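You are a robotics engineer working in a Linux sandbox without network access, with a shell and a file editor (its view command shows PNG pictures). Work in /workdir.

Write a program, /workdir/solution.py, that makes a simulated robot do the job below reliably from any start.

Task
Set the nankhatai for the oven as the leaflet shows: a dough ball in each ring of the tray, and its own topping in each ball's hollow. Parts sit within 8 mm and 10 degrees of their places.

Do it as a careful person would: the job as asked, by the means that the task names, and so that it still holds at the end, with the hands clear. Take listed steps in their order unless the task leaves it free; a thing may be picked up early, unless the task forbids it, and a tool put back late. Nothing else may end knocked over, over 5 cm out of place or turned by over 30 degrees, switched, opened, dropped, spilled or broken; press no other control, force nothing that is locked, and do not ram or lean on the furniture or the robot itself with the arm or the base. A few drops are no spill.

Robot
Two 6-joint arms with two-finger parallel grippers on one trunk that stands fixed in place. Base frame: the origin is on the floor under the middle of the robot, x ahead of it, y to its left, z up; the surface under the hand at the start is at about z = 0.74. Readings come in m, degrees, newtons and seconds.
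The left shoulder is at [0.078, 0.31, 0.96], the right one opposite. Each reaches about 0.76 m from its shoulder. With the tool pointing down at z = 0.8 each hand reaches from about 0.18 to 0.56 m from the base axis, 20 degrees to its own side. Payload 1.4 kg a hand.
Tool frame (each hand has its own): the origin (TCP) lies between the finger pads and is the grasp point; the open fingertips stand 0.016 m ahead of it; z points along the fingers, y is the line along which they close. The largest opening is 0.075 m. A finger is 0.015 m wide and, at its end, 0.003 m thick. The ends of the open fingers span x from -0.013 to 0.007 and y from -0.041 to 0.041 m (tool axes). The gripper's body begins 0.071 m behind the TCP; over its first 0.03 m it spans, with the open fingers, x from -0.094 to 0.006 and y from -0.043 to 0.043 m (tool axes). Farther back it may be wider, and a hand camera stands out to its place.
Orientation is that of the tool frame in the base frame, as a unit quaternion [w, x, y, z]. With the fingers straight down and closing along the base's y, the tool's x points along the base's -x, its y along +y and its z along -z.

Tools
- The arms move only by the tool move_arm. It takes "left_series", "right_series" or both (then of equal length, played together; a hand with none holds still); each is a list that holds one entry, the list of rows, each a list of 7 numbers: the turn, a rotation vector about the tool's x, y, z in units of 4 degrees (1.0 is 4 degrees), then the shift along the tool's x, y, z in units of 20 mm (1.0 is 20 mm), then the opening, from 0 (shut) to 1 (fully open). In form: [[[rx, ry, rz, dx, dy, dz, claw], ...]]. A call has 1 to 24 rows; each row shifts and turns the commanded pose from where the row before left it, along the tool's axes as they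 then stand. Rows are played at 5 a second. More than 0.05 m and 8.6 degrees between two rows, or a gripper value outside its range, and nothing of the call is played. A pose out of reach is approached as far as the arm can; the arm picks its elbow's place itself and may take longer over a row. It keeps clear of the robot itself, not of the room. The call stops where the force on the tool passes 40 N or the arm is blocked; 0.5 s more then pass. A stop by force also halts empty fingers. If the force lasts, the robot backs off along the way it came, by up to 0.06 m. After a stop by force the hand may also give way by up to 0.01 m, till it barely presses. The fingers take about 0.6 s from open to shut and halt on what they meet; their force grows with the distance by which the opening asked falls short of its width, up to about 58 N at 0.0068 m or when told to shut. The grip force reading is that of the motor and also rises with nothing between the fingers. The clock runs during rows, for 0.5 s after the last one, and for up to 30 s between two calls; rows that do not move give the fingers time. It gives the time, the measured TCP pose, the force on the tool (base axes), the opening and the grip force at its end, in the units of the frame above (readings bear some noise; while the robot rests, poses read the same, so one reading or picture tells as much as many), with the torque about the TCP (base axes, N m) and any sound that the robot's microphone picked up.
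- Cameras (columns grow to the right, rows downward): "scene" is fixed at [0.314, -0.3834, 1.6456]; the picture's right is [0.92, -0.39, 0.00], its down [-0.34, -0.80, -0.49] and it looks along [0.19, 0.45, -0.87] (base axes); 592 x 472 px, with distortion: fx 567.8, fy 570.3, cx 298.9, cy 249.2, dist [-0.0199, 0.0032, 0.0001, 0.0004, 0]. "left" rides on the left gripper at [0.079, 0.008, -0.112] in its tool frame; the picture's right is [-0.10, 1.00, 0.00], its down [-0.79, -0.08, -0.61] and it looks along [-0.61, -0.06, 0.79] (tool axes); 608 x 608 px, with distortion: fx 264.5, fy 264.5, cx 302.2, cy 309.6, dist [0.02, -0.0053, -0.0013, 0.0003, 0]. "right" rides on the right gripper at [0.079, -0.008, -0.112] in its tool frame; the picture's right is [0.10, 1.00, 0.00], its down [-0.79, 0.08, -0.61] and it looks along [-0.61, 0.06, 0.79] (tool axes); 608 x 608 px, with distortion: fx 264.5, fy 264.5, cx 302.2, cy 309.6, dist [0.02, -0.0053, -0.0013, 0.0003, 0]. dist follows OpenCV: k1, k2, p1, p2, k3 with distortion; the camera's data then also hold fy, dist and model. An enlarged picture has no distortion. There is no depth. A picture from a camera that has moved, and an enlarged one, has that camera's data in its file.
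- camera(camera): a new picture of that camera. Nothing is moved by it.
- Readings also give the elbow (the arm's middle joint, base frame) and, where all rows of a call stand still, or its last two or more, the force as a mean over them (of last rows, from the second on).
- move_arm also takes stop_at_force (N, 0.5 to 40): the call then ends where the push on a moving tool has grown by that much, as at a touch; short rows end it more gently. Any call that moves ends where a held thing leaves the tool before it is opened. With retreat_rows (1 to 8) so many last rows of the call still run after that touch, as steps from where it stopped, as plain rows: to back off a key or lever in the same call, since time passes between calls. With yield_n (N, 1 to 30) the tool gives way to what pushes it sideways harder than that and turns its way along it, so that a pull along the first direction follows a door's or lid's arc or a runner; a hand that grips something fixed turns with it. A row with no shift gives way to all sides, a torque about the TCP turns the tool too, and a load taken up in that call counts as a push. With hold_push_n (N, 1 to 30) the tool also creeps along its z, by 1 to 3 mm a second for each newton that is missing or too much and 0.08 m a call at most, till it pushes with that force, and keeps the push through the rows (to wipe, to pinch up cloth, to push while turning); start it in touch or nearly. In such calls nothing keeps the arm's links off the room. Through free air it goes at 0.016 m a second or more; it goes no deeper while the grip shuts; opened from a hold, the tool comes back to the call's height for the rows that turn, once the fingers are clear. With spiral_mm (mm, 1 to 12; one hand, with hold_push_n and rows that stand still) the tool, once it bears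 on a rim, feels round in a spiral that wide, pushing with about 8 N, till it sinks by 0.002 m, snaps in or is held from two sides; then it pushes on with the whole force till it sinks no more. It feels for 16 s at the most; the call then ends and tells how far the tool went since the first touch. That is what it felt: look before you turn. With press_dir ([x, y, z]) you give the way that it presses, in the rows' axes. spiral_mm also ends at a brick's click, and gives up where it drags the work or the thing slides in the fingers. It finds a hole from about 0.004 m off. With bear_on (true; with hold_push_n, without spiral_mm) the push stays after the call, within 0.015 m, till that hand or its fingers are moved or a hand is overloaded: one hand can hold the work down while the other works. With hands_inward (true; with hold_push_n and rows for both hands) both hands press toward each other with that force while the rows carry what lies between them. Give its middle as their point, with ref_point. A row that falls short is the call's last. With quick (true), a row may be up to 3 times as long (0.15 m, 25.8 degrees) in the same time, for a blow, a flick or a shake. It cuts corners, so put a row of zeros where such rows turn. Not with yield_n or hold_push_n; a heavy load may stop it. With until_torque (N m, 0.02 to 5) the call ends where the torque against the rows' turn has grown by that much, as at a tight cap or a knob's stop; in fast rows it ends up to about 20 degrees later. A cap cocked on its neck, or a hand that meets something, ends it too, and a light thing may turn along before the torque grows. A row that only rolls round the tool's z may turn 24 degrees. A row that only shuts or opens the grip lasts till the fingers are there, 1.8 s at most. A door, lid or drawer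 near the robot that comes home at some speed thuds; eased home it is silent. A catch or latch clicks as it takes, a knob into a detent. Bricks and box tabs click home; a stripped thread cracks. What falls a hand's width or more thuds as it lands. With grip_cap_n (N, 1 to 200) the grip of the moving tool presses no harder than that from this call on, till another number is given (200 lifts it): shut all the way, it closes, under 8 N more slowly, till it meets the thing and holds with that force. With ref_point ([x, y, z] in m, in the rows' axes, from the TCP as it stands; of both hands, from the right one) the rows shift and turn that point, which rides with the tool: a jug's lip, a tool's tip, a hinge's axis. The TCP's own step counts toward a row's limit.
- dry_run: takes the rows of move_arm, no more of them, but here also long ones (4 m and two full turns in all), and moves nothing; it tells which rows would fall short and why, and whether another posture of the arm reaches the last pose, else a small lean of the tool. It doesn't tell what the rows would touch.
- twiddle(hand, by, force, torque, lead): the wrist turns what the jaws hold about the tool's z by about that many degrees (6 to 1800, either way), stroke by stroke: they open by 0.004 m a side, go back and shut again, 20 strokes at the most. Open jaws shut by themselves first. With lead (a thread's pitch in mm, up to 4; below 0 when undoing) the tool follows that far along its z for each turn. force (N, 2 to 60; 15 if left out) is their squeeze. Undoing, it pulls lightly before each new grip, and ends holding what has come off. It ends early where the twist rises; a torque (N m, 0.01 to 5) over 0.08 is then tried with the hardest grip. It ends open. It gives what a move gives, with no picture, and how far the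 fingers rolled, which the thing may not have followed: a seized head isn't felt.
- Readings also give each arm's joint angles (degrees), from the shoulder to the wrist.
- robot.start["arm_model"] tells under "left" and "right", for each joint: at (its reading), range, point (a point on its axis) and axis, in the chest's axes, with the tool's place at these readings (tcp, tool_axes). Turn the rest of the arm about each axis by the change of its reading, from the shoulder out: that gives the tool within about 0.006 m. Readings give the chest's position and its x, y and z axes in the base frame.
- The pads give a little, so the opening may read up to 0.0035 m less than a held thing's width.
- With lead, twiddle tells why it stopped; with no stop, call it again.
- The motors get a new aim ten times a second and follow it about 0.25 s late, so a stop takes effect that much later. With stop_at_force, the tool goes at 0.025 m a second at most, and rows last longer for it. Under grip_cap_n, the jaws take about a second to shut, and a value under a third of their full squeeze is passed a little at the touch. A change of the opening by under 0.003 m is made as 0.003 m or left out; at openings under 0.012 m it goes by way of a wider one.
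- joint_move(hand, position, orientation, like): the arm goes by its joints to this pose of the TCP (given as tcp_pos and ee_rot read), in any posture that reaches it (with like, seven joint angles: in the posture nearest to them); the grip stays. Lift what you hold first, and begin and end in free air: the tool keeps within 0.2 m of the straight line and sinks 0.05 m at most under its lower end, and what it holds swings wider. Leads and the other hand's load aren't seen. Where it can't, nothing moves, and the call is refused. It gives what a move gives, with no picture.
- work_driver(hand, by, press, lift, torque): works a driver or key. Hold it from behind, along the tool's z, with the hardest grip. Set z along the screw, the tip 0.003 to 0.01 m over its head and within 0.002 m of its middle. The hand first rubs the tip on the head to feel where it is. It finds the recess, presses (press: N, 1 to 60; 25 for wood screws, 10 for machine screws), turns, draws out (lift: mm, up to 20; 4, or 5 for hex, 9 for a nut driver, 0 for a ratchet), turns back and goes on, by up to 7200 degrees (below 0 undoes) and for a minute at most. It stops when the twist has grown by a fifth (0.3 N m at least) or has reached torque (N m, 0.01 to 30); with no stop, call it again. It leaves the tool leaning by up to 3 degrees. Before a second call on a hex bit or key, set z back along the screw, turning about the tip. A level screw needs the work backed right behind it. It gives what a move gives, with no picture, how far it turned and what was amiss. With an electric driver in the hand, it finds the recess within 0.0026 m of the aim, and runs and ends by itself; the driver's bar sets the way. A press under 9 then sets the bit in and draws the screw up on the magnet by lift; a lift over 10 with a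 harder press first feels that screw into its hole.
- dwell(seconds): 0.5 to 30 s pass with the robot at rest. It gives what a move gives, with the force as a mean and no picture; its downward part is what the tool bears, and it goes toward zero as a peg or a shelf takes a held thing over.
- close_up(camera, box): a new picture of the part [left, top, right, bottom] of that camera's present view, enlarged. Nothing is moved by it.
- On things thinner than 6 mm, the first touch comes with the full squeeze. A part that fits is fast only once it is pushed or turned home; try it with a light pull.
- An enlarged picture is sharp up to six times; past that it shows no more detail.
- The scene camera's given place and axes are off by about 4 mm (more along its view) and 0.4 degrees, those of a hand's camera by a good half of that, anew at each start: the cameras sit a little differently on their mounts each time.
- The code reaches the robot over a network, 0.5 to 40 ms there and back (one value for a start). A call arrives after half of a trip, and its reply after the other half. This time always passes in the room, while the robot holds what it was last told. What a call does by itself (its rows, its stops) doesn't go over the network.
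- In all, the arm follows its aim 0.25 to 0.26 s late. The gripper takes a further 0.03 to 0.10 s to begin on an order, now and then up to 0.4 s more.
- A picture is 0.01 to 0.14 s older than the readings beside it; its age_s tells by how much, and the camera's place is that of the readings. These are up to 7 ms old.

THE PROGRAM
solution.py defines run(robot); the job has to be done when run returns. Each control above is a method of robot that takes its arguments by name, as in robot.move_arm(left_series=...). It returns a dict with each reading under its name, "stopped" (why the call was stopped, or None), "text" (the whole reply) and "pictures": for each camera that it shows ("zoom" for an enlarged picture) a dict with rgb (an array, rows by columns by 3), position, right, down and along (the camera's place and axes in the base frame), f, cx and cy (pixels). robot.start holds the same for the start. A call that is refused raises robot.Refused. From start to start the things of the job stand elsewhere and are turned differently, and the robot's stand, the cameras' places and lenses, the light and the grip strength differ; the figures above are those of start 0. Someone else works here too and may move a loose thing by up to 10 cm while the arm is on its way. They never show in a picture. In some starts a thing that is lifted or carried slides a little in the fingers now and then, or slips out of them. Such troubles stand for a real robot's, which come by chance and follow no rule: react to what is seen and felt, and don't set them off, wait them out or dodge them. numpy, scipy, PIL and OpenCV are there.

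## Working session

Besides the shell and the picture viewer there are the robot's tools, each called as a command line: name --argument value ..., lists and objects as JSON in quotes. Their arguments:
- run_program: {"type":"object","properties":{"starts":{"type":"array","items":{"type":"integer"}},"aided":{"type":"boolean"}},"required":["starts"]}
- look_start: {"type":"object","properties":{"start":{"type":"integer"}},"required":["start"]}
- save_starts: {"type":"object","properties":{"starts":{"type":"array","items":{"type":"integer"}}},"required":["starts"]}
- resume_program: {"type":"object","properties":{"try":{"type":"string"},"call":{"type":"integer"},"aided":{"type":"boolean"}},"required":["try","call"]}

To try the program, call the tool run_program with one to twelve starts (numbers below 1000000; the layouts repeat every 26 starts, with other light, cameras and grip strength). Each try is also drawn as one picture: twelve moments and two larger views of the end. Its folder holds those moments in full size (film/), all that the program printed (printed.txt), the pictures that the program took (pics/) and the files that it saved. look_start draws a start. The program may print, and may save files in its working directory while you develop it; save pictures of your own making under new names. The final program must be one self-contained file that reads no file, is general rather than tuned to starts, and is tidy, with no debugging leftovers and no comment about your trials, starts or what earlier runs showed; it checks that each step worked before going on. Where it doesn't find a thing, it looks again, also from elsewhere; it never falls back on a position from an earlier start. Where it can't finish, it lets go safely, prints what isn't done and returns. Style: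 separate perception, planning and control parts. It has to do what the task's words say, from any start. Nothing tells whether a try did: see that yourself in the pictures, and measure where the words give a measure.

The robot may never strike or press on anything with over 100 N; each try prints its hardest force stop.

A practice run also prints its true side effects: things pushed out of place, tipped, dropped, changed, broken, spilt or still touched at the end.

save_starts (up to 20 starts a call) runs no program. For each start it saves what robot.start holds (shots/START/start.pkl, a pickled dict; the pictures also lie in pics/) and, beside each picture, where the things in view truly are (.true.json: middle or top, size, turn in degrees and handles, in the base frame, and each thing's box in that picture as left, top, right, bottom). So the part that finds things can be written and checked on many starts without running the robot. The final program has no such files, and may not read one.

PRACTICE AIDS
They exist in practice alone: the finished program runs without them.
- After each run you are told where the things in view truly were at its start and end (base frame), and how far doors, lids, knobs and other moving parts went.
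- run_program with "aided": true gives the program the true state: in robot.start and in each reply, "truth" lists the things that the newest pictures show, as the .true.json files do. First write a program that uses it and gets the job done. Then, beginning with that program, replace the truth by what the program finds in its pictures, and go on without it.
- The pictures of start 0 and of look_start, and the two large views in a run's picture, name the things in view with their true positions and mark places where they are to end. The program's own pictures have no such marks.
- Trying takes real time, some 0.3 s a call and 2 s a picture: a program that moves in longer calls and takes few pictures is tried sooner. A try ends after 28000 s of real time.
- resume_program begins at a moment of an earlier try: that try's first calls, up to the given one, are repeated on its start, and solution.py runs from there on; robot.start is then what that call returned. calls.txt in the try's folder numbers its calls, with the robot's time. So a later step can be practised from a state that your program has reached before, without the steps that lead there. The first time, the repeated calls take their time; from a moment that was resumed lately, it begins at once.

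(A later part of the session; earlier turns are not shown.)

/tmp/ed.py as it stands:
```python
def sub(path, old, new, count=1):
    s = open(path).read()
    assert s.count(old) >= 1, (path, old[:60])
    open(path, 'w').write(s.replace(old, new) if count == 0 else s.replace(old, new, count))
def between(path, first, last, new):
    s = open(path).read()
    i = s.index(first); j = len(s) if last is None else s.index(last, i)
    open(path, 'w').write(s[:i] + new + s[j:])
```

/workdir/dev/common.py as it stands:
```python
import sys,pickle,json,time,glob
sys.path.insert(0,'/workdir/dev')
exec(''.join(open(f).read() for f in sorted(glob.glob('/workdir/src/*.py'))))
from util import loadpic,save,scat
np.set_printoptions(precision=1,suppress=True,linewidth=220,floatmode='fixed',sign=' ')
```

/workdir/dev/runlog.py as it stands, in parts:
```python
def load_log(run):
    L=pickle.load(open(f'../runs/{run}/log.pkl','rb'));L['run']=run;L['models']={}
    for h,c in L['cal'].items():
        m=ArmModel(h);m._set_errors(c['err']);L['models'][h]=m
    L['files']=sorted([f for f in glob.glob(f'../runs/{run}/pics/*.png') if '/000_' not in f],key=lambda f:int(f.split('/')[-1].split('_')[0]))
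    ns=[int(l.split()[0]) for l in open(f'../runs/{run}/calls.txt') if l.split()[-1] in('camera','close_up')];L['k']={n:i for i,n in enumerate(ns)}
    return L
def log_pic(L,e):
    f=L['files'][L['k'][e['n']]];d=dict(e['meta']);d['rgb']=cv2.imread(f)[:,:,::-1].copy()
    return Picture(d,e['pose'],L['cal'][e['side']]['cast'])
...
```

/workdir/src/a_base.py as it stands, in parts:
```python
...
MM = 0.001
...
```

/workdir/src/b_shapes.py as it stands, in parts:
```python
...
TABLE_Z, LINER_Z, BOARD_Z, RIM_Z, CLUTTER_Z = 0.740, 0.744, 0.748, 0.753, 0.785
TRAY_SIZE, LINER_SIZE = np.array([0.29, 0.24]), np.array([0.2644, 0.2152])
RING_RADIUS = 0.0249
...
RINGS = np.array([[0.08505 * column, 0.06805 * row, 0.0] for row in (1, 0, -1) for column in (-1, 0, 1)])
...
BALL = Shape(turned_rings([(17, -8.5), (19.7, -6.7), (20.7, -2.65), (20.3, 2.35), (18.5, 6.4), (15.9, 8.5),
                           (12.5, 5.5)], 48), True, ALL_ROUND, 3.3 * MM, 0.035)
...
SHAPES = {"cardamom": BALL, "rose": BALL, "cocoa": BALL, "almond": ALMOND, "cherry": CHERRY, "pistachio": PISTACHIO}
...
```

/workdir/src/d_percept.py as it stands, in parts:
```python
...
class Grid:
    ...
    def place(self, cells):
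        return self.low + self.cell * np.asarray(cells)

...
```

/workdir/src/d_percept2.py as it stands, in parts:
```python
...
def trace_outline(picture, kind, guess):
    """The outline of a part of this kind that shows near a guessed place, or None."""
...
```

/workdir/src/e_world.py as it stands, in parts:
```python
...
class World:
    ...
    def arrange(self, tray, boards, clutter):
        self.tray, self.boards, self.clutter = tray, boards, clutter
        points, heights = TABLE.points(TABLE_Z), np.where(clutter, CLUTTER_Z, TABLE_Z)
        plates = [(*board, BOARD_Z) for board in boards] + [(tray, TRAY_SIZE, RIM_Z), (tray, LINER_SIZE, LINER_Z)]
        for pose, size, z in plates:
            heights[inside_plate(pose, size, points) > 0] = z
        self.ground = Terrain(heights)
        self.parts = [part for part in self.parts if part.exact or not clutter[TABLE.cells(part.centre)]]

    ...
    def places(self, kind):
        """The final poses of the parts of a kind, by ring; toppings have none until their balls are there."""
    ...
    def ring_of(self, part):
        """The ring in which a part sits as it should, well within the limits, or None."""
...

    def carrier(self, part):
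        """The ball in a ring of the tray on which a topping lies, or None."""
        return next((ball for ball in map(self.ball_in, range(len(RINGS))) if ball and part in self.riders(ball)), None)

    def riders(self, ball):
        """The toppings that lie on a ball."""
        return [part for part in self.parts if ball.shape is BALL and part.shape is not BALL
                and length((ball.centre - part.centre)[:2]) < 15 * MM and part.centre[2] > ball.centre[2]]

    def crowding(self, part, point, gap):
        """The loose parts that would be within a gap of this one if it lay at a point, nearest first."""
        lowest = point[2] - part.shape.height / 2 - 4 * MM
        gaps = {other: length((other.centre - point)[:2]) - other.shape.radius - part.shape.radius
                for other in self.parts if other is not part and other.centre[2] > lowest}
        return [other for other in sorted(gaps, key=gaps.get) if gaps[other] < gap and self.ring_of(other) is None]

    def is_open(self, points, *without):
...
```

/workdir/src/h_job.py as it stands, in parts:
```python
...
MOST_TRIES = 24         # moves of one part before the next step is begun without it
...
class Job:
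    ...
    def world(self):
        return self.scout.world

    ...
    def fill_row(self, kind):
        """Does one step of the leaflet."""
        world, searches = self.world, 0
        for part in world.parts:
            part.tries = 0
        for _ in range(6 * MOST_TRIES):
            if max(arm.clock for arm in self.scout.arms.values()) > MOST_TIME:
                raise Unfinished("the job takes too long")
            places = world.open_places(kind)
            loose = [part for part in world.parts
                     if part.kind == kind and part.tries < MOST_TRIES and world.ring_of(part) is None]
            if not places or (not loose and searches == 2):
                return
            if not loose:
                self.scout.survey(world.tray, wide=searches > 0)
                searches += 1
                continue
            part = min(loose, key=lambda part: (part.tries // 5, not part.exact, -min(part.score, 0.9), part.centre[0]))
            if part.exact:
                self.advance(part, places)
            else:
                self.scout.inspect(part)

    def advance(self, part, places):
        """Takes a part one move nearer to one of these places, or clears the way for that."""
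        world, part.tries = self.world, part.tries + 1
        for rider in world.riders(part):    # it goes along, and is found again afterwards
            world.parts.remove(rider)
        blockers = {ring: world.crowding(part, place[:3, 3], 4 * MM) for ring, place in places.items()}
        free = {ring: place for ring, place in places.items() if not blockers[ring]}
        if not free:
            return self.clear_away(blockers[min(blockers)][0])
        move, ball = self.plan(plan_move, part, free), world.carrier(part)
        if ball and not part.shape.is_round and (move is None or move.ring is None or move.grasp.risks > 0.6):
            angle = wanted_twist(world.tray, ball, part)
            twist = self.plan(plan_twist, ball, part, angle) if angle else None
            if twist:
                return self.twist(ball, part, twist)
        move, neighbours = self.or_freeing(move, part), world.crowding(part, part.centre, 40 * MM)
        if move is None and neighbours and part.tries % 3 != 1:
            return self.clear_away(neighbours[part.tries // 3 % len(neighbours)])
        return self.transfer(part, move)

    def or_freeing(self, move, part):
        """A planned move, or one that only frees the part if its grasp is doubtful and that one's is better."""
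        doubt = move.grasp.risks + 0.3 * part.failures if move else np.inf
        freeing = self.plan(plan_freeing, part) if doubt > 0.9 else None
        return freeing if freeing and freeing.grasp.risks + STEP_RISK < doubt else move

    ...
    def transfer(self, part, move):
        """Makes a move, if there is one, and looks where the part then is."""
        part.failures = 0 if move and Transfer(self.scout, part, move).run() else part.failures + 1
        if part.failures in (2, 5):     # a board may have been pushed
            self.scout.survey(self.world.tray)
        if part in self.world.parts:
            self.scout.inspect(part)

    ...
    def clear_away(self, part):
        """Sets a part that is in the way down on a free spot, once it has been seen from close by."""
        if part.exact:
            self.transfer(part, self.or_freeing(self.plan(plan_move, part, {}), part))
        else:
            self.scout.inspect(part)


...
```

View /workdir/viz/a.png

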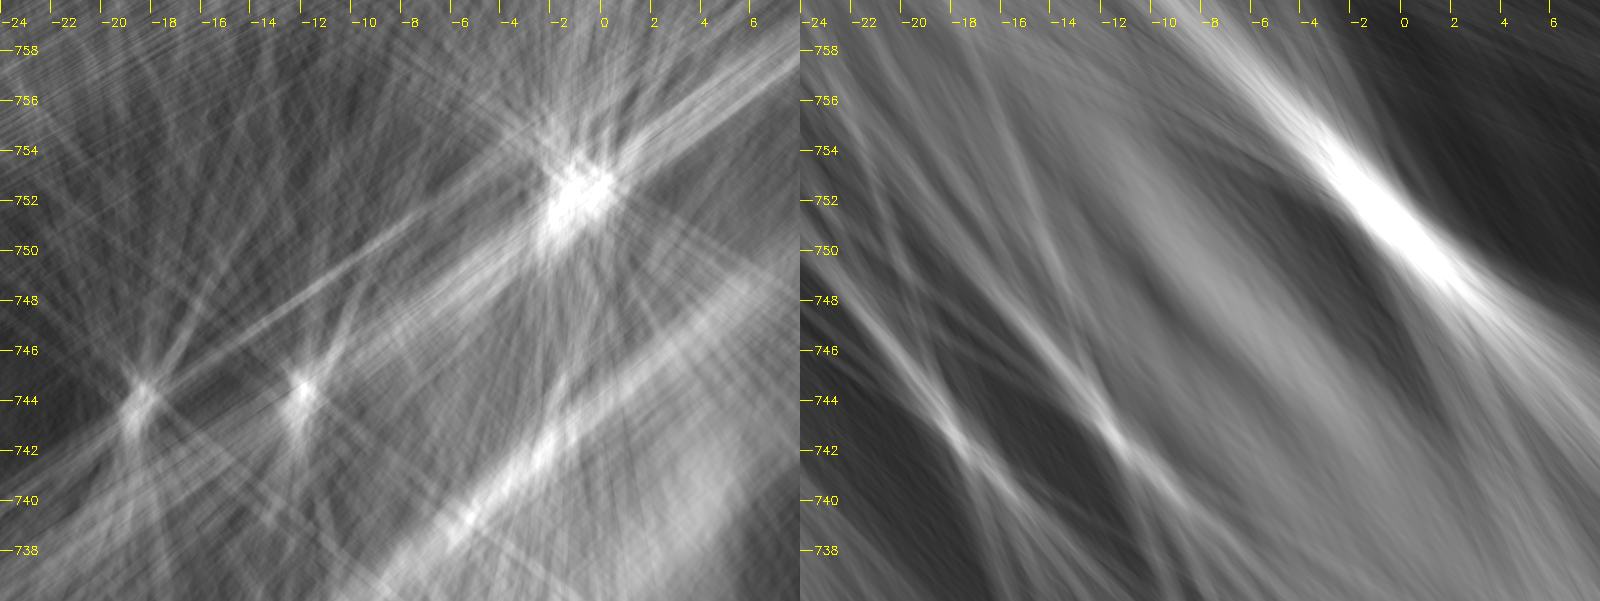

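```bash
cd /workdir; grep -n "LINER_SIZE\|RIM_Z" src/*.py; cat > /tmp/e2.py <<'EOF'
exec(open('/tmp/ed.py').read())
sub('/workdir/src/e_world.py','(tray, LINER_SIZE, LINER_Z)]','(tray, FLOOR_SIZE, LINER_Z)]')
sub('/workdir/src/b_shapes.py','TRAY_SIZE, LINER_SIZE = np.array([0.29, 0.24]), np.array([0.2644, 0.2152])','TRAY_SIZE, FLOOR_SIZE, LINER_SIZE = np.array([[0.29, 0.24], [0.278, 0.228], [0.2644, 0.2152]])')
EOF
python /tmp/e2.py; cd dev; python t_snap.py 032_start147:480-700
```

```text
src/b_shapes.py:7:TABLE_Z, LINER_Z, BOARD_Z, RIM_Z, CLUTTER_Z = 0.740, 0.744, 0.748, 0.753, 0.785
src/b_shapes.py:8:TRAY_SIZE, LINER_SIZE = np.array([0.29, 0.24]), np.array([0.2644, 0.2152])
src/d_percept3.py:87:    points = view.grid.points(RIM_Z)
src/d_percept3.py:95:    labels, _ = view.level(RIM_Z)
src/d_percept3.py:96:    points, seen = view.grid.points(RIM_Z), labels >= 0
src/d_percept3.py:97:    on_liner = view.eye + (points - view.eye) * (LINER_Z - view.eye[2]) / (RIM_Z - view.eye[2])
src/d_percept3.py:98:    border = abs(inside_plate(tray, LINER_SIZE, on_liner) - 3 * MM) < 7 * MM
src/e_world.py:75:        plates = [(*board, BOARD_Z) for board in boards] + [(tray, TRAY_SIZE, RIM_Z), (tray, LINER_SIZE, LINER_Z)]
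src/e_world.py:206:                & (inside_plate(self.tray, TRAY_SIZE, points) < 0) & (floor < RIM_Z))
032_start147 487 almond [553.7  -2.6 747.7] t180 yaw18 edge -49.3
  move ('left', 'w23.4 gap3.0', 'y-71 p42 r-0', 'r1.31', None, '[ 480.0  480.0  754.5] t98 yaw-151', 'risk 6.46') 2.8s
  free ('right', 'w22.5 gap9.0', 'y90 p38 r-0', 'r0.72', None, '[360.0  -0.0 744.5] t180 yaw18', 'risk 1.19') 5.6s
032_start147 498 almond [553.5  -3.0 747.8] t180 yaw19 edge -48.9
  move ('left', 'w23.4 gap4.5', 'y-72 p43 r0', 'r1.57', None, '[ 510.0  420.0  754.5] t102 yaw10', 'risk 6.79') 2.6s
  free ('right', 'w22.5 gap9.0', 'y90 p38 r0', 'r0.73', None, '[360.0  -0.0 744.5] t180 yaw19', 'risk 1.20') 6.0s
032_start147 537 almond [553.4  -2.4 747.8] t180 yaw18 edge -49.5
  move ('left', 'w23.4 gap3.0', 'y-72 p43 r-0', 'r1.11', None, '[ 480.0  390.0  754.6] t103 yaw-173', 'risk 6.28') 2.7s
  free ('left', 'w22.5 gap6.0', 'y-90 p42 r-0', 'r0.70', None, '[360.0  -0.0 744.5] t180 yaw18', 'risk 1.18') 5.3s
032_start147 559 almond [554.3  -5.0 747.6] t180 yaw38 edge -46.9
  move None 1.3s
  free ('left', 'w20.1 gap6.0', 'y-90 p35 r-0', 'r1.85', None, '[360.0  -0.0 744.5] t180 yaw38', 'risk 2.32') 5.7s
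032_start147 568 almond [554.3  -4.4 747.8] t180 yaw38 edge -47.5
  move None 1.5s
  free ('right', 'w20.1 gap6.0', 'y90 p37 r0', 'r1.34', None, '[360.0  -0.0 744.5] t180 yaw38', 'risk 1.81') 6.0s
032_start147 612 almond [554.0  -4.3 747.5] t180 yaw38 edge -47.6
  move None 1.5s
  free ('right', 'w20.1 gap3.0', 'y90 p39 r0', 'r1.43', None, '[360.0  -0.0 744.5] t180 yaw38', 'risk 1.90') 6.1s
032_start147 623 almond [553.3  -3.8 750.3] t15 yaw34 edge -48.1
  move ('left', 'w13.8 gap4.5', 'y34 p27 r-16', 'r1.83', None, '[ 360.0  150.0  744.5] t0 yaw-60', 'risk 2.77') 3.9s
  free ('right', 'w20.6 gap3.0', 'y90 p42 r-0', 'r1.12', None, '[360.0  -0.0 745.3] t15 yaw34', 'risk 1.61') 5.4s
032_start147 658 almond [ 641.1   29.6  749.4] t0 yaw-145 edge -90.5
  move None 1.2s
  free ('left', 'w19.1 gap6.0', 'y-10 p42 r-0', 'r1.47', None, '[ 360.0   30.0  744.5] t0 yaw-170', 'risk 2.14') 5.2s
032_start147 663 almond [ 640.8   29.1  748.9] t0 yaw-144 edge -90.0
  move None 1.4s
  free ('left', 'w19.1 gap4.5', 'y-10 p42 r-0', 'r1.87', None, '[ 360.0   30.0  744.5] t0 yaw-169', 'risk 2.53') 5.6s
032_start147 693 almond [ 639.9   30.0  747.7] t0 yaw-144 edge -90.5
  move None 1.3s
  free None 5.4s
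032_start147 698 almond [ 638.8   28.6  748.9] t0 yaw-143 edge -88.9
  move None 2.1s
  free ('left', 'w20.9 gap3.0', 'y-20 p37 r0', 'r1.52', None, '[ 360.0   30.0  744.5] t0 yaw-168', 'risk 2.16') 5.9s
```

```bash
cd /workdir; cat src/d_percept2.py
```

```text
# ---- Colours ------------------------------------------------------------------------

def tint(colours):
    return -np.diff(np.log(colours + 4), axis=-1)


def tint_distances(colours, cast):
    """How far colours are from each material's."""
    u, v = np.moveaxis(tint(colours) - cast.astype(np.float32), -1, 0)
    distances = {}
    for name, ((u0, v0), (u1, v1)) in TINTS.items():
        du, dv = u1 - u0, v1 - v0
        share = np.clip(((u - u0) * du + (v - v0) * dv) / (du * du + dv * dv), 0, 1)
        distances[name] = np.hypot(u - u0 - share * du, v - v0 - share * dv)
    return distances


def likeness(distances, name):
    """From 0 to 1: over a half where a colour is nearer to this material's than to any other."""
    own, rival = distances[name], np.min([distances[other] for other in TINTS if other not in same_colour(name)], 0)
    return np.clip(0.5 + (rival - own) / (rival + own + 0.02), 0, 1)


# ---- The exact pose of a part -------------------------------------------------------

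SPOKES = heading(np.linspace(0, 2 * np.pi, 90, endpoint=False))[:, :2]
FINE_SPOKES = heading(np.linspace(0, 2 * np.pi, 240, endpoint=False))[:, :2]
PATCH_CELL = 0.1 * MM
MOST_MISFIT = 1.5        # of an outline that is a part's own, in units of its noise
FLAT_CREDIT, UPRIGHT_CREDIT = 6, 2      # of fits in which a part lies as most parts at rest do
STRAINS = np.array([np.diag([1.0, 0, 0]), np.diag([0, 1.0, 0]), [[0, 0.5, 0], [0.5, 0, 0], [0, 0, 0]]])


@dataclass
class Outline:
    """A part's outline in a plane through it that faces the camera."""

    plane: np.ndarray
    distance: float
    points: np.ndarray
    normals: np.ndarray
    patch: np.ndarray       # the picture in that plane

    @property
    def eye(self):
        return apply(self.plane, [0, 0, -self.distance])

    def offset(self, point):
        """How far a point is from the ray through the outline's middle."""
        return length(apply(inverse(self.plane), point)[:2])


def facing(eye, point):
    along = unit(point - eye)
    right = unit(np.cross(along, [0.001, 0, 1]))
    return frame(np.column_stack([right, np.cross(along, right), along]), point)


def best_loop(score, stiffness):
    """The smooth closed path with the best sum over an array of spokes by radii."""
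    radii = np.arange(score.shape[1])
    cost = stiffness * (radii[:, None] - radii) ** 2
    total, sources = np.zeros(len(radii)), []
    for spoke in range(-15, len(score) + 15):
        options = total[:, None] - cost
        sources.append(options.argmax(0))
        total = options[sources[-1], radii] + score[spoke % len(score)]
    path = [total.argmax()]
    for source in sources[:0:-1]:
        path.append(source[path[-1]])
    return np.array(path[::-1][15:-15])


def trace_outline(picture, kind, guess):
    """The outline of a part of this kind that shows near a guessed place, or None."""
    size = SHAPES[kind].radius
    cells = int((size + 5 * MM) / PATCH_CELL)
    square = PATCH_CELL * np.dstack([*np.meshgrid(*2 * [np.arange(-cells, cells + 1)]), np.zeros(2 * [2 * cells + 1])])
    plane, coarse = facing(picture.eye, guess), 1.3 * square[::5, ::5]
    colours = cv2.blur(picture.sample(apply(plane, coarse)), (2, 2))
    alike, middle = coarse[likeness(tint_distances(colours, picture.cast), kind) > 0.5], np.zeros(3)
    for _ in range(8):
        near = alike[length(alike - middle) < size + MM]
        if len(near) < 60:
            return None
        middle = near.mean(0)
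    plane = facing(picture.eye, apply(plane, middle))
    patch = picture.sample(apply(plane, square))

    radii = np.arange(0.2 * size, size + 4 * MM, 0.08 * MM)
    polar = (SPOKES[:, None] * radii[:, None] / PATCH_CELL + cells).astype(np.float32)
    colours = cv2.remap(cv2.GaussianBlur(patch, (0, 0), 1.2), polar, None, cv2.INTER_LINEAR)
    alike = np.cumsum(np.pad(likeness(tint_distances(colours, picture.cast), kind), ((0, 0), (15, 15)), "edge"), 1)
    ending = (2 * alike[:, 15:-15] - alike[:, :-30] - alike[:, 30:]) / 15
    colours = cv2.GaussianBlur(np.sqrt(cv2.remap(patch, polar, None, cv2.INTER_LINEAR) + 4), (0, 1), 1.2)
    edge = length(np.gradient(colours, axis=1))
    path = best_loop(ending + 0.8 * edge / (edge + 0.1), 0.12 * (0.08 * MM / (radii * 2 * np.pi / len(SPOKES))) ** 2)
    points = SPOKES * radii[path][:, None]
    normals = unit(np.roll(points, -3, 0) - np.roll(points, 3, 0))[:, ::-1] * [1, -1]
    clear = ending[np.arange(len(path)), path] > 0.3
    if clear.mean() < 0.45:
        return None
    return Outline(plane, length(plane[:3, 3] - picture.eye), points[clear], normals[clear], patch)


def trial_rotations(shape):
    """Rotations spread over all the ways in which a part can lie."""
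    if not shape.is_round:
        yaw, pitch, roll = combinations(np.arange(0, 360, 15), np.arange(-60, 61, 20), np.arange(0, 360, 30))
        return turn(2, DEG * yaw) @ turn(1, DEG * pitch) @ turn(0, DEG * roll)
    count = 1700 if shape is CHERRY else 200
    return turn(2, 2.39996 * np.arange(count)) @ turn(1, np.arccos(np.linspace(1, -1, count)))


def match_roughly(shape, outline, rotations):
    """How badly the part's outline matches under each rotation, and where its middle then shows."""
    points, normals = outline.points[::3], outline.normals[::3]
    reach = ((normals @ outline.plane[:3, :2].T @ rotations).astype(np.float32) @ shape.corners.T.astype(np.float32))
    gaps = (points * normals).sum(1) - reach.max(-1)
    middles = gaps @ np.linalg.pinv(normals).T
    return np.log1p(((gaps - middles @ normals.T) / (0.4 * MM)) ** 2).mean(1), middles


def match_cherry(outline, rotations, reach):
    """How well a cherry's rim and sharp edges show under each rotation, and where its middle then shows.

    Reflections hide its colour near the rim, so the traced outline only tells where to search, within `reach` cells.
    """
    middles = match_roughly(CHERRY, outline, rotations)[1]
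    down, right = np.gradient(cv2.GaussianBlur(np.sqrt(outline.patch + 4), (0, 0), 1.3), axis=(0, 1))
    edges = np.array([length(np.cos(angle) * right + np.sin(angle) * down) for angle in np.arange(8) * np.pi / 8])
    grain, side = np.median(edges), len(down)
    edges = np.array([cv2.dilate(np.maximum(edge - cv2.GaussianBlur(edge, (0, 0), 3), 0), disc(1)) for edge in edges])
    edges = (edges / (edges + 1.5 * grain + 0.005)).ravel()
    shifts = np.column_stack(combinations(*2 * [np.arange(-reach, reach + 1, 2)]))

    def strength(points, normals, weights):
        flat = (points[..., :2] + middles[:, None]) * outline.distance / (outline.distance + points[..., 2:])
        pixels = np.clip(np.rint(flat / PATCH_CELL).astype(int) + side // 2, reach, side - reach - 1)
        column, row = np.moveaxis(pixels, -1, 0)
        cells = (np.rint(bearing(normals) * 8 / np.pi).astype(int) % 8 * side + row) * side + column
        return np.einsum("rp,rps->rs", weights, edges[cells[..., None] + shifts @ [1, side]] - 0.27) / len(spokes)

    spokes = heading(np.linspace(0, 2 * np.pi, 24, endpoint=False))
    local = frame(outline.plane[:3, :3].T @ rotations)
    corners = apply(local, CHERRY.corners)
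    rim = np.take_along_axis(corners, (corners @ spokes.T).argmax(1)[..., None], 1)
    score = strength(rim, spokes, np.ones(rim.shape[:2])) - 0.064 * ((shifts / reach) ** 2).sum(1)
    for radius, height, *slopes in CHERRY_CREASES:
        away = np.max([apply(local, np.cos(slope) * spokes + np.sin(slope) * UP)[..., 2] for slope in slopes], 0)
        normals = np.cross(apply(local, np.cross(UP, spokes)), UP)
        score += 1.5 * strength(apply(local, radius * spokes + height * UP), normals, np.clip(-4 * away - 0.3, 0, 1))
    return score.max(1), middles + PATCH_CELL * shifts[score.argmax(1)]


def pose_doubt(shifts, turns, axes=np.eye(3)):
    """What a pose may be off by, one error to a column: spreads along and about some axes."""
    return np.kron(np.eye(2), axes) * np.r_[np.broadcast_to(shifts, 3), np.broadcast_to(turns, 3)]


def refine_pose(shape, outlines, pose, prior, doubt):
    """Fits a pose to outlines and a doubtful prior. Gives it, its cost and its misfit."""
    count, noise = len(outlines), 0.12 * MM
    # Fitted along with it: each outline's shift (the last one is trusted), each one's swelling, the part's strains.
    spreads = np.r_[[0.7 * MM] * (2 * count - 2), [0.03 * MM] * 2, [0.06 * MM] * count, [shape.softness] * len(STRAINS)]
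    stiffness, slack = block_diag(np.linalg.inv(doubt @ doubt.T), np.diag(spreads ** -2)), 0 * spreads
    damping = stiffness + np.diag(np.r_[[0] * 3, [20] * 3, slack])
    strained = shape.corners @ STRAINS
    for _ in range(12):
        slopes, gaps = [], []
        corners = shape.corners + np.tensordot(slack[3 * count:], strained, 1)
        for number, outline in enumerate(outlines):
            shift = slice(2 * number, 2 * number + 2)
            local = apply(inverse(outline.plane) @ pose, corners)
            flat = local[:, :2] * outline.distance / (outline.distance + local[:, 2:]) + slack[shift]
            reach = FINE_SPOKES @ flat.T
            beyond = outline.points @ FINE_SPOKES.T - reach.max(1)
            side = beyond.argmax(1)
            normals, corner = FINE_SPOKES[side], reach.argmax(1)[side]
            points = apply(outline.plane, np.column_stack([outline.points, local[corner, 2]]))
            pushes = np.column_stack([normals, -(normals * outline.points).sum(1) / outline.distance])
            pushes = pushes @ outline.plane[:3, :3].T
            own = np.zeros((len(side), len(slack)))
            own[:, shift], own[:, 2 * count + number] = normals, 1
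            own[:, 3 * count:] = (strained[:, corner] * (pushes @ pose[:3, :3])).sum(-1).T
            slopes.append(np.hstack([pushes, np.cross(points - pose[:3, 3], pushes), own]))
            gaps.append(beyond.max(1) - slack[2 * count + number])
        slopes, gaps = np.vstack(slopes), np.concatenate(gaps)
        weights, state = 0.5 / (noise ** 2 + gaps ** 2), np.r_[difference(prior, pose), slack]
        pull = slopes.T @ (weights * gaps) - stiffness @ state
        change = np.linalg.solve((slopes.T * weights) @ slopes + damping, pull)
        pose, slack = nudged(pose, change[:6]), slack + change[6:]
    cost = 0.5 * np.log1p((gaps / noise) ** 2).sum() + state @ stiffness @ state
    return pose, cost, np.percentile(abs(gaps), 60) / noise


def lies_differently(shape, poses, pose):
    """The angle by which poses of a part are turned from one pose; a round part's own turn does not count."""
    if shape.is_round:
        return np.arccos(np.clip(poses[..., :3, 2] @ pose[:3, 2], -1, 1))
    return length(rotation_between(pose, poses))


@dataclass
class Fit:
    pose: np.ndarray
    matches: bool       # the outlines are those of such a part
    lead: float         # by how much it beats the best fit that lies another way


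def triangulate(outlines, middles, guess, doubt):
    """The point near a doubtful guess that shows at these middles of the outlines; the last one is trusted most."""
    stiffness = np.linalg.inv(doubt @ doubt.T)[:3, :3]
    pull = stiffness @ guess[:3, 3]
    for outline, middle in zip(outlines, middles):
        point = apply(outline.plane, np.r_[middle, 0])
        along = unit(point - outline.eye)
        across = (np.eye(3) - np.outer(along, along)) / (0.1 * MM if outline is outlines[-1] else 0.7 * MM) ** 2
        stiffness, pull = stiffness + across, pull + across @ point
    return np.linalg.solve(stiffness, pull)


def fit_cherry(outlines, rotations, guess, doubt, reach=8):
    scores, middles = map(np.array, zip(*(match_cherry(outline, rotations, reach) for outline in outlines)))
    total = scores.sum(0)
    best = total.argmax()
    pose = frame(rotations[best], triangulate(outlines, middles[:, best], guess, doubt))
    others = total[lies_differently(CHERRY, rotations, pose) > 25 * DEG]
    return Fit(pose, scores[:, best].mean() > 0.15, 60 * (total[best] - others.max(initial=-np.inf)))


def fit_part(shape, outlines, guess):
    """The pose that explains a part's outlines best; it is near the guess, but may lie any way."""
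    rotations, doubt = np.concatenate([trial_rotations(shape), guess[None, :3, :3]]), pose_doubt(8 * MM, 10.0)
    if shape is CHERRY:
        return fit_cherry(outlines, rotations, guess, doubt)
    costs, middles = map(np.array, zip(*(match_roughly(shape, outline, rotations) for outline in outlines)))
    order = np.argsort(costs.sum(0))[:200]
    centre, starts = triangulate(outlines, middles[:, order[0]], guess, doubt), []
    for start in frame(rotations[order], centre):
        if len(starts) < 4 and (not starts or lies_differently(shape, np.array(starts), start).min() > 35 * DEG):
            starts.append(start)
    if not shape.is_round:
        rolls = turn(0, DEG * np.arange(0, 360, 30)) @ turn(2, [[0], [np.pi]])
        starts += list(starts[0] @ frame(rolls).reshape(-1, 4, 4))
    fits = [refine_pose(shape, outlines, start, start, doubt) for start in starts + [frame(guess[:3, :3], centre)]]
    best = min(fits, key=lambda fit: fit[1])[0]
    for yaw, roll in zip(*combinations([0] if shape.is_round else [0, np.pi], [0, np.pi])):
        flat = frame(turn(2, bearing(best[:3, 0]) + yaw) @ turn(0, roll), best[:3, 3])
        pose, cost, misfit = refine_pose(shape, outlines, flat, flat, pose_doubt(8 * MM, [0.3 * DEG, 0.3 * DEG, 10.0]))
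        fits.append((pose, cost - FLAT_CREDIT, misfit))
    fits = [(pose, cost - UPRIGHT_CREDIT * pose[2, 2], misfit) for pose, cost, misfit in fits]
    pose, cost, misfit = min(fits, key=lambda fit: fit[1])
    others = [fit[1] for fit in fits if lies_differently(shape, fit[0], pose) > 25 * DEG]
    return Fit(pose, misfit < MOST_MISFIT, min(others, default=np.inf) - cost)


def refit_part(shape, outline, expected, doubt):
    """The pose of a part that should lie as expected, by one outline; None if that does not match."""
    if shape is CHERRY:
        fit = fit_cherry([outline], expected[None, :3, :3], expected, doubt, 26)
        return fit.pose if fit.matches else None
    loosest = doubt[:, 3 + length(doubt[:, 3:].T).argmax()]
    fits = [refine_pose(shape, [outline], nudged(expected, step * loosest), expected, doubt) for step in (-1, 0, 1)]
    pose, _, misfit = min(fits, key=lambda fit: fit[1])
    return pose if misfit < MOST_MISFIT else None
```

```bash
cd /workdir/dev; cat > t_ratio.py <<'EOF'
exec(open('common.py').read());exec(open('runlog.py').read())
from multiprocessing import Pool
def one(run):
    L=load_log(run);R=[]
    for e in L['outl']:
        if SHAPES[e['kind']] is BALL: continue
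        o=trace_outline(log_pic(L,e),e['kind'],e['guess'])
        if o: R.append((np.linalg.eigvalsh(o.normals.T@o.normals)[0]/len(o.normals),len(o.normals),run,e['n'],e['kind'],e['held']))
    return R
if __name__=='__main__':
    R=sum(Pool(4).map(one,['032_start%d'%s for s in (147,119,128,129,131,135,137,138)]),[])
    R.sort();print(len(R));print(np.round(np.percentile([r[0] for r in R],[0,1,2,5,10,50]),3).tolist())
    for r in R[:22]: print('%.3f'%r[0],*r[1:])
EOF
nproc; time python t_ratio.py; cat ../src/d_percept3.py
```

```text
2
1243
[0.011, 0.16, 0.173, 0.2, 0.227, 0.305]
0.011 75 032_start147 737 almond False
0.012 74 032_start147 637 almond False
0.013 74 032_start147 747 almond False
0.016 74 032_start147 744 almond False
0.016 75 032_start147 750 almond False
0.017 74 032_start147 741 almond False
0.018 73 032_start147 649 almond False
0.025 55 032_start147 644 almond False
0.027 56 032_start147 640 almond False
0.038 46 032_start147 646 almond False
0.136 90 032_start119 468 almond True
0.145 90 032_start131 450 almond False
0.159 90 032_start119 495 almond True
0.161 90 032_start131 433 almond False
0.165 90 032_start128 460 almond False
0.166 79 032_start147 956 cherry True
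0.166 90 032_start129 705 pistachio False
0.170 90 032_start131 528 almond False
0.170 90 032_start135 348 almond True
0.170 90 032_start129 460 almond False
0.170 90 032_start131 445 almond False
0.172 90 032_start129 711 pistachio False


# ---- What lies where on the table ---------------------------------------------------

TABLE = Grid((0.1, -0.55), (0.8, 0.85))
MATERIALS = list(TINTS)
LEAST_X, MOST_X = 0.18, 0.69    # of the hand and of any part: between the robot's trunk and the leaflet


def in_sight(mount, points, opening=OPEN, load=NO_LOAD):
    """Whether the hand's camera sees these points of the tool's frame, past the gripper and its load."""
    local = apply(inverse(mount), points)
    inside = (abs(local[..., :2]) < 1.08 * local[..., 2:]).all(-1)
    way = points - mount[:3, 3]
    for x, end in ((0.009, 0.02), (-0.005, 0.02), (-0.02, 0.008), (-0.038, -0.02), (-0.055, -0.05)):
        share = (x - mount[0, 3]) / np.minimum(way[..., 0], -1e-6)
        y, z = abs(mount[1, 3] + share * way[..., 1]), mount[2, 3] + share * way[..., 2]
        finger = (z < end) & (y > opening / 2 - 3 * MM) & (y < opening / 2 + 14 * MM)
        inside &= ~((share < 1) & (finger | ((z < -0.062) & (y < 0.065))))
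    if len(load):
        middle = load.mean(0)
        inside &= length(np.cross(unit(way), middle - mount[:3, 3])) > length(load - middle).max() + 6 * MM
    return inside


class TableView:
    """What material a hand's camera sees at the places of the table that it sees well."""

    def __init__(self, picture, mount, opening, load=NO_LOAD):
        self.picture, self.eye = picture, picture.eye
        colours = cv2.GaussianBlur(picture.rgb, (0, 0), 0.7)
        self.labels = np.argmin(list(tint_distances(colours, picture.cast).values()), 0).astype(np.uint8)
        self.light = colours.sum(-1)
        self._tool, self._hand = picture.pose @ inverse(mount), (mount, opening, load)
        reach = min(1.45 * (self.eye[2] - TABLE_Z), 0.36)
        (top, bottom), (left, right) = TABLE.cells(self.eye + reach * np.array([[-1], [1]]))
        self.window = np.s_[top:bottom, left:right]
        self.grid = Grid(TABLE.place((top, left)), TABLE.place((bottom - 0.5, right - 0.5)))

    def shows(self, points):
        way, (mount, opening, load) = self.eye - points, self._hand
        return (in_sight(mount, apply(inverse(self._tool), points), opening, load)
                & (unit(way)[..., 2] > 0.57) & (length(way) < 0.45))

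    def sample(self, points):
        """The materials and the brightness toward a two-dimensional array of points; dark outside the picture."""
        pixels = self.picture.project(points).astype(np.float32)
        return [cv2.remap(image, pixels, None, cv2.INTER_NEAREST) for image in (self.labels, self.light)]

    def level(self, z):
        """The materials (-1 where none is seen well) and the brightness of the window's cells at one height."""
        points = self.grid.points(z)
        labels, light = self.sample(points)
        return np.where(self.shows(points) & (light > 0), labels.astype(int), -1), light

    def lacks(self, kind, pose):
        """Whether the place of a part is in plain view and does not have its colour."""
        points = apply(pose, SHAPES[kind].dots * 0.8)
        return self.shows(points).all() and is_material(self.sample(points[None])[0], kind).mean() < 0.15


def is_material(labels, *names):
    return np.isin(labels, [MATERIALS.index(alike) for name in names for alike in same_colour(name)])


def morph(mask, operation, radius):
    """Opens, closes, widens or narrows a mask of the table's cells by a radius."""
    def widen(cells):
        return cv2.distanceTransform((~cells).astype(np.uint8), cv2.DIST_L2, 5) <= radius / TABLE.cell

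    def narrow(cells):
        return ~widen(~cells)

    for step in {"widen": [widen], "narrow": [narrow], "open": [narrow, widen], "close": [widen, narrow]}[operation]:
        mask = step(mask)
    return mask


def inside_plate(pose, size, points):
    """How far points lie inside the outline of a level plate with rounded corners."""
    local = abs(apply(inverse(pose), points)[..., :2]) - np.asarray(size) / 2 + 10 * MM
    return 10 * MM - length(np.maximum(local, 0)) - np.minimum(local.max(-1), 0)


def cloth_likeness(view, tray):
    """For the cells of a view, how much red there is at some distance round them, as on a checked cloth."""
    points = view.grid.points(RIM_Z)
    labels, light = view.sample(points)
    red = is_material(labels, "cherry") & (inside_plate(tray, TRAY_SIZE, points) < 0)
    return band_mean(red, 17, 45) / np.maximum(band_mean(light > 0, 17, 45), 0.2)


def spot_parts(view, tray):
    """Candidates for parts in one view, as (score, kind, a point on the ray to it)."""
    labels, _ = view.level(RIM_Z)
    points, seen = view.grid.points(RIM_Z), labels >= 0
    on_liner = view.eye + (points - view.eye) * (LINER_Z - view.eye[2]) / (RIM_Z - view.eye[2])
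    border = abs(inside_plate(tray, LINER_SIZE, on_liner) - 3 * MM) < 7 * MM
    checks = cloth_likeness(view, tray)
    in_range = (points[..., 0] > LEAST_X) & (points[..., 0] < MOST_X)
    found = []
    for kind, shape in SHAPES.items():
        alike = is_material(labels, kind)
        if kind == "cherry":    # glare on its flat side looks pink
            alike |= is_material(labels, "rose") & morph(morph(alike, "open", MM), "close", 8 * MM)
        if kind == "almond":    # the liner's border has its colour
            alike &= ~border | morph(alike, "open", 5 * MM)
        hole, inner, outer = (10, 17, 28) if shape is BALL else (0, 6.5, 15) if shape is CHERRY else (0, 4.5, 17)
        score = band_mean(alike, hole, inner) - 1.5 * band_mean(alike, outer, outer + 5)
        score = cv2.GaussianBlur(score - 2.5 * checks * (shape in (ALMOND, CHERRY)), (0, 0), min(inner / 2, 4))
        peaks = (score > 0.5) & (score == cv2.dilate(score, np.ones(2 * [int(2 * inner) + 9], np.uint8)))
        for cell in np.argwhere(peaks & morph(seen, "narrow", shape.radius) & in_range):
            near = alike & (length(points - points[tuple(cell)]) < shape.radius + 3 * MM)
            if near.any():
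                found.append((float(score[tuple(cell)]), kind, points[near].mean(0)))
    return found


def map_table(views, tray):
    """The boards, as (pose, size), and a mask of the cells that something else stands on."""
    votes = {name: np.zeros(TABLE.shape, np.float32) for name in ("seen", "white", "blue", "pale", "red")}
    for view in views:
        (low, low_light), (high, high_light) = view.level(TABLE_Z), view.level(BOARD_Z)
        bright = np.minimum(2 * low_light, high_light) > 0.75 * np.median(low_light[is_material(low, "wood", "liner")])
        weight = ((low >= 0) & (high >= 0)) / length(view.grid.points(TABLE_Z) - view.eye) ** 4
        for name, mask in (("seen", True), ("white", is_material(low, "grey") & is_material(high, "grey") & bright),
                           ("blue", is_material(low, "blue") & is_material(high, "blue")),
                           ("pale", is_material(low, "grey")), ("red", is_material(low, "rose", "cherry", "cocoa"))):
            votes[name][view.window] += weight * mask
    points = TABLE.points(TABLE_Z)
    free = inside_plate(tray, TRAY_SIZE, points) < -2 * MM
    boards = []
    for colour in ("white", "blue"):
        mask = morph((votes[colour] > 0.5 * votes["seen"]) & free, "open", 2 * MM)
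        contours, _ = cv2.findContours(mask.astype(np.uint8), cv2.RETR_EXTERNAL, cv2.CHAIN_APPROX_NONE)
        solid = np.zeros(TABLE.shape, np.uint8)
        cv2.drawContours(solid, contours, -1, 1, -1)
        count, labels, stats, _ = cv2.connectedComponentsWithStats(morph(solid > 0, "open", 25 * MM).astype(np.uint8))
        near = [n for n in range(1, count) if points[labels == n][:, 0].mean() < tray[0, 3] + 0.1]
        if near:
            cells = np.argwhere(labels == max(near, key=lambda n: stats[n, cv2.CC_STAT_AREA]))
            centre, size, angle = cv2.minAreaRect(cells.astype(np.float32))
            pose = frame(turn(2, angle * DEG), [*TABLE.place(centre), BOARD_Z])
            boards.append((pose, TABLE.cell * np.array(size) + MM))
            free &= inside_plate(*boards[-1], points) < -3 * MM
    other = morph((votes["pale"] + votes["red"] > 0.6 * votes["seen"]) & free, "close", 2 * MM)
    heaps, clutter = morph(other, "open", 8 * MM), morph(other, "open", 26 * MM)
    for _ in range(6):
        clutter = morph(clutter, "widen", 5 * MM) & heaps
    return boards, morph(clutter, "widen", 4 * MM) & free
real	0m47.866s
user	1m15.410s
sys	0m10.707s
```

```bash
cd /workdir; cat > /tmp/e3.py <<'EOF'
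exec(open('/tmp/ed.py').read())
sub('/workdir/src/d_percept2.py','''    if clear.mean() < 0.45:
        return None
''','''    if clear.mean() < 0.45 or np.linalg.norm(normals[clear], -2) ** 2 < 0.08 * clear.sum():     # or only a stripe
        return None
''')
p='/workdir/src/e_world.py'
sub(p,'''        """The loose parts that would be within a gap of this one if it lay at a point, nearest first."""''',
'''        """The parts that would be within a gap of this one if it lay at a point, nearest first."""''')
sub(p,'''        return [other for other in sorted(gaps, key=gaps.get) if gaps[other] < gap and self.ring_of(other) is None]
''','''        return [other for other in sorted(gaps, key=gaps.get) if gaps[other] < gap]

    def loose(self, parts):
        return [part for part in parts if self.ring_of(part) is None]
''')
p='/workdir/src/h_job.py'
sub(p,'''        for part in world.parts:
            part.tries = 0
''','''        for part in world.parts:
            part.tries *= part.kind != kind
''')
sub(p,'''            loose = [part for part in world.parts
                     if part.kind == kind and part.tries < MOST_TRIES and world.ring_of(part) is None]
''','''            loose = world.loose(part for part in world.parts if part.kind == kind and part.tries < MOST_TRIES)
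''')
sub(p,'''        for rider in world.riders(part):    # it goes along, and is found again afterwards
            world.parts.remove(rider)
        blockers = {ring: world.crowding(part, place[:3, 3], 4 * MM) for ring, place in places.items()}
''','''        world.forget_riders(part)
        blockers = {ring: world.loose(world.crowding(part, place[:3, 3], 4 * MM)) for ring, place in places.items()}
''')
sub(p,'''        move, neighbours = self.or_freeing(move, part), world.crowding(part, part.centre, 40 * MM)
        if move is None and neighbours and part.tries % 3 != 1:
            return self.clear_away(neighbours[part.tries // 3 % len(neighbours)])
        return self.transfer(part, move)
''','''        move, neighbours = self.or_freeing(move, part), world.loose(world.crowding(part, part.centre, 40 * MM))
        if move is None and neighbours and part.tries % 3 != 1:
            return self.clear_away(neighbours[part.tries // 3 % len(neighbours)])
        if part.failures % 4 == 3 and part.shape is not BALL and not ball and world.hemming(part):
            return self.make_room(world.hemming(part)[part.tries // 8 % len(world.hemming(part))], part)
        return self.transfer(part, move)
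''')
EOF
echo; sed -n '/def advance/,/^def run/p' src/h_job.py | head -5
```

```text
    def advance(self, part, places):
        """Takes a part one move nearer to one of these places, or clears the way for that."""
        world, part.tries = self.world, part.tries + 1
        for rider in world.riders(part):    # it goes along, and is found again afterwards
            world.parts.remove(rider)
```

```bash
cd /workdir; cat > /tmp/e3.py <<'EOF'
exec(open('/tmp/ed.py').read())
sub('/workdir/src/d_percept2.py','''    if clear.mean() < 0.45:
        return None
''','''    is_stripe = np.linalg.eigvalsh(normals[clear].T @ normals[clear])[0] < 0.08 * clear.sum()
    if is_stripe or clear.mean() < 0.45:
        return None
''')
p='/workdir/src/e_world.py'
sub(p,'''    def carrier(self, part):
        """The ball in a ring of the tray on which a topping lies, or None."""
        return next((ball for ball in map(self.ball_in, range(len(RINGS))) if ball and part in self.riders(ball)), None)
''','''    def set_balls(self):
        return filter(None, map(self.ball_in, range(len(RINGS))))

    def carrier(self, part):
        """The ball in a ring of the tray on which a topping lies, or None."""
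        return next((ball for ball in self.set_balls() if part in self.riders(ball)), None)

    def ball_beside(self, part):
        """The ball in a ring of the tray against which a fallen topping lies, or None."""
        fallen = part.shape is not BALL and not self.carrier(part)
        return next((ball for ball in self.set_balls() if fallen and part in self.crowding(ball, ball.centre)), None)
''')
sub(p,'''    def crowding(self, part, point, gap):''','''    def forget_riders(self, part):
        """They go along when it is moved, and are found again afterwards."""
        for rider in self.riders(part):
            self.parts.remove(rider)

    def crowding(self, part, point, gap=4 * MM):''')
p='/workdir/src/h_job.py'
sub(p,'''        for part in world.parts:
            part.tries = 0
''','''        for part in world.parts:
            if part.kind == kind:
                part.tries = 0
''')
sub(p,'''        for rider in world.riders(part):    # it goes along, and is found again afterwards
            world.parts.remove(rider)
        blockers = {ring: world.crowding(part, place[:3, 3], 4 * MM) for ring, place in places.items()}
''','''        world.forget_riders(part)
        blockers = {ring: world.crowding(part, place[:3, 3]) for ring, place in places.items()}
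''')
sub(p,'''        return self.transfer(part, move)

''','''        self.transfer(part, move)
        ball = world.ball_beside(part) if part.failures % 4 == 3 else None
        if ball:    # the topping is cleared away before the ball can go back
            self.clear_away(ball)
            self.fill_row(ball.kind)

''')
sub(p,'''        if part.exact:
            self.transfer(part, self.or_freeing(''','''        if part.exact:
            self.world.forget_riders(part)
            self.transfer(part, self.or_freeing(''')
EOF
python /tmp/e3.py; sed -n '/def advance/,/^def run/p' src/h_job.py; awk 'length>120' src/*.py
```

```text
    def advance(self, part, places):
        """Takes a part one move nearer to one of these places, or clears the way for that."""
        world, part.tries = self.world, part.tries + 1
        world.forget_riders(part)
        blockers = {ring: world.crowding(part, place[:3, 3]) for ring, place in places.items()}
        free = {ring: place for ring, place in places.items() if not blockers[ring]}
        if not free:
            return self.clear_away(blockers[min(blockers)][0])
        move, ball = self.plan(plan_move, part, free), world.carrier(part)
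        if ball and not part.shape.is_round and (move is None or move.ring is None or move.grasp.risks > 0.6):
            angle = wanted_twist(world.tray, ball, part)
            twist = self.plan(plan_twist, ball, part, angle) if angle else None
            if twist:
                return self.twist(ball, part, twist)
        move, neighbours = self.or_freeing(move, part), world.crowding(part, part.centre, 40 * MM)
        if move is None and neighbours and part.tries % 3 != 1:
            return self.clear_away(neighbours[part.tries // 3 % len(neighbours)])
        self.transfer(part, move)
        ball = world.ball_beside(part) if part.failures % 4 == 3 else None
        if ball:    # the topping is cleared away before the ball can go back
            self.clear_away(ball)
            self.fill_row(ball.kind)

    def or_freeing(self, move, part):
        """A planned move, or one that only frees the part if its grasp is doubtful and that one's is better."""
        doubt = move.grasp.risks + 0.3 * part.failures if move else np.inf
        freeing = self.plan(plan_freeing, part) if doubt > 0.9 else None
        return freeing if freeing and freeing.grasp.risks + STEP_RISK < doubt else move

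    def plan(self, planner, *arguments):
        return planner([arm.model for arm in self.scout.arms.values()], self.world, *arguments, self.scout.rng)

    def transfer(self, part, move):
        """Makes a move, if there is one, and looks where the part then is."""
        part.failures = 0 if move and Transfer(self.scout, part, move).run() else part.failures + 1
        if part.failures in (2, 5):     # a board may have been pushed
            self.scout.survey(self.world.tray)
        if part in self.world.parts:
            self.scout.inspect(part)

    def twist(self, ball, nut, move):
        nut.exact = False
        Twist(self.scout, ball, move).run()
        for part in (ball, nut):
            if part in self.world.parts:
                self.scout.inspect(part)

    def clear_away(self, part):
        """Sets a part that is in the way down on a free spot, once it has been seen from close by."""
        if part.exact:
            self.world.forget_riders(part)
            self.transfer(part, self.or_freeing(self.plan(plan_move, part, {}), part))
        else:
            self.scout.inspect(part)


def run(robot):
```

```bash
cd /workdir; sed -i 's/set_balls/balls_in_rings/g' src/e_world.py; awk 'length>120' src/*.py; cat dev/fails.py; python dev/fails.py 030 031 032 | cut -c1-200 | tail -70
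```

```text
        return next((ball for ball in self.balls_in_rings() if fallen and part in self.crowding(ball, ball.centre)), None)
import sys, re, glob, collections
# classify failed transfers of runs
cnt = collections.Counter()
for d in sorted(sum((glob.glob(f'/workdir/runs/{r}_start*') for r in sys.argv[1].split(',')), [])):
    L = open(d + '/trace.txt').read().split('\n')
    last = 0
    for i, l in enumerate(L):
        if ' PLAN ' in l or 'TWIST' in l: last = i
        if 'TRANSFER FAILED' in l:
            blk = L[last:i]; t = '\n'.join(blk)
            kind = re.search(r'remeasure (\w+)', t); kind = kind.group(1) if kind else '?'
            why = 'changed' if 'CHANGED' in t else 'lost' if 'LOST' in t else 'settle-take' if 'settle False' in t and 'opening' not in t else 'pinch' if 'hold' not in t and 'opening' in t else 'setdown' if 'settle False' in t else 'adapt' if 'ADAPT' in t else 'other'
            cnt[why, kind] += 1
            if len(sys.argv) > 2 and why in sys.argv[2].split(','):
                print(d[-11:], why, kind); print('\n'.join('   ' + re.sub(' +', ' ', b)[:170] for b in blk + L[i + 1:i + 3]))
for k, v in sorted(cnt.items()): print(k, v)
('changed', 'cardamom') 2
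('changed', 'cherry') 17
('changed', 'cocoa') 3
('changed', 'pistachio') 1
('lost', 'almond') 8
('lost', 'pistachio') 1
('pinch', 'almond') 1
('pinch', 'pistachio') 2
('setdown', 'almond') 1
('setdown', 'cherry') 3
('setdown', 'pistachio') 1
('setdown', 'rose') 1
('settle-take', 'almond') 12
('settle-take', 'cardamom') 4
('settle-take', 'cherry') 9
('settle-take', 'cocoa') 6
('settle-take', 'pistachio') 5
('settle-take', 'rose') 2
```

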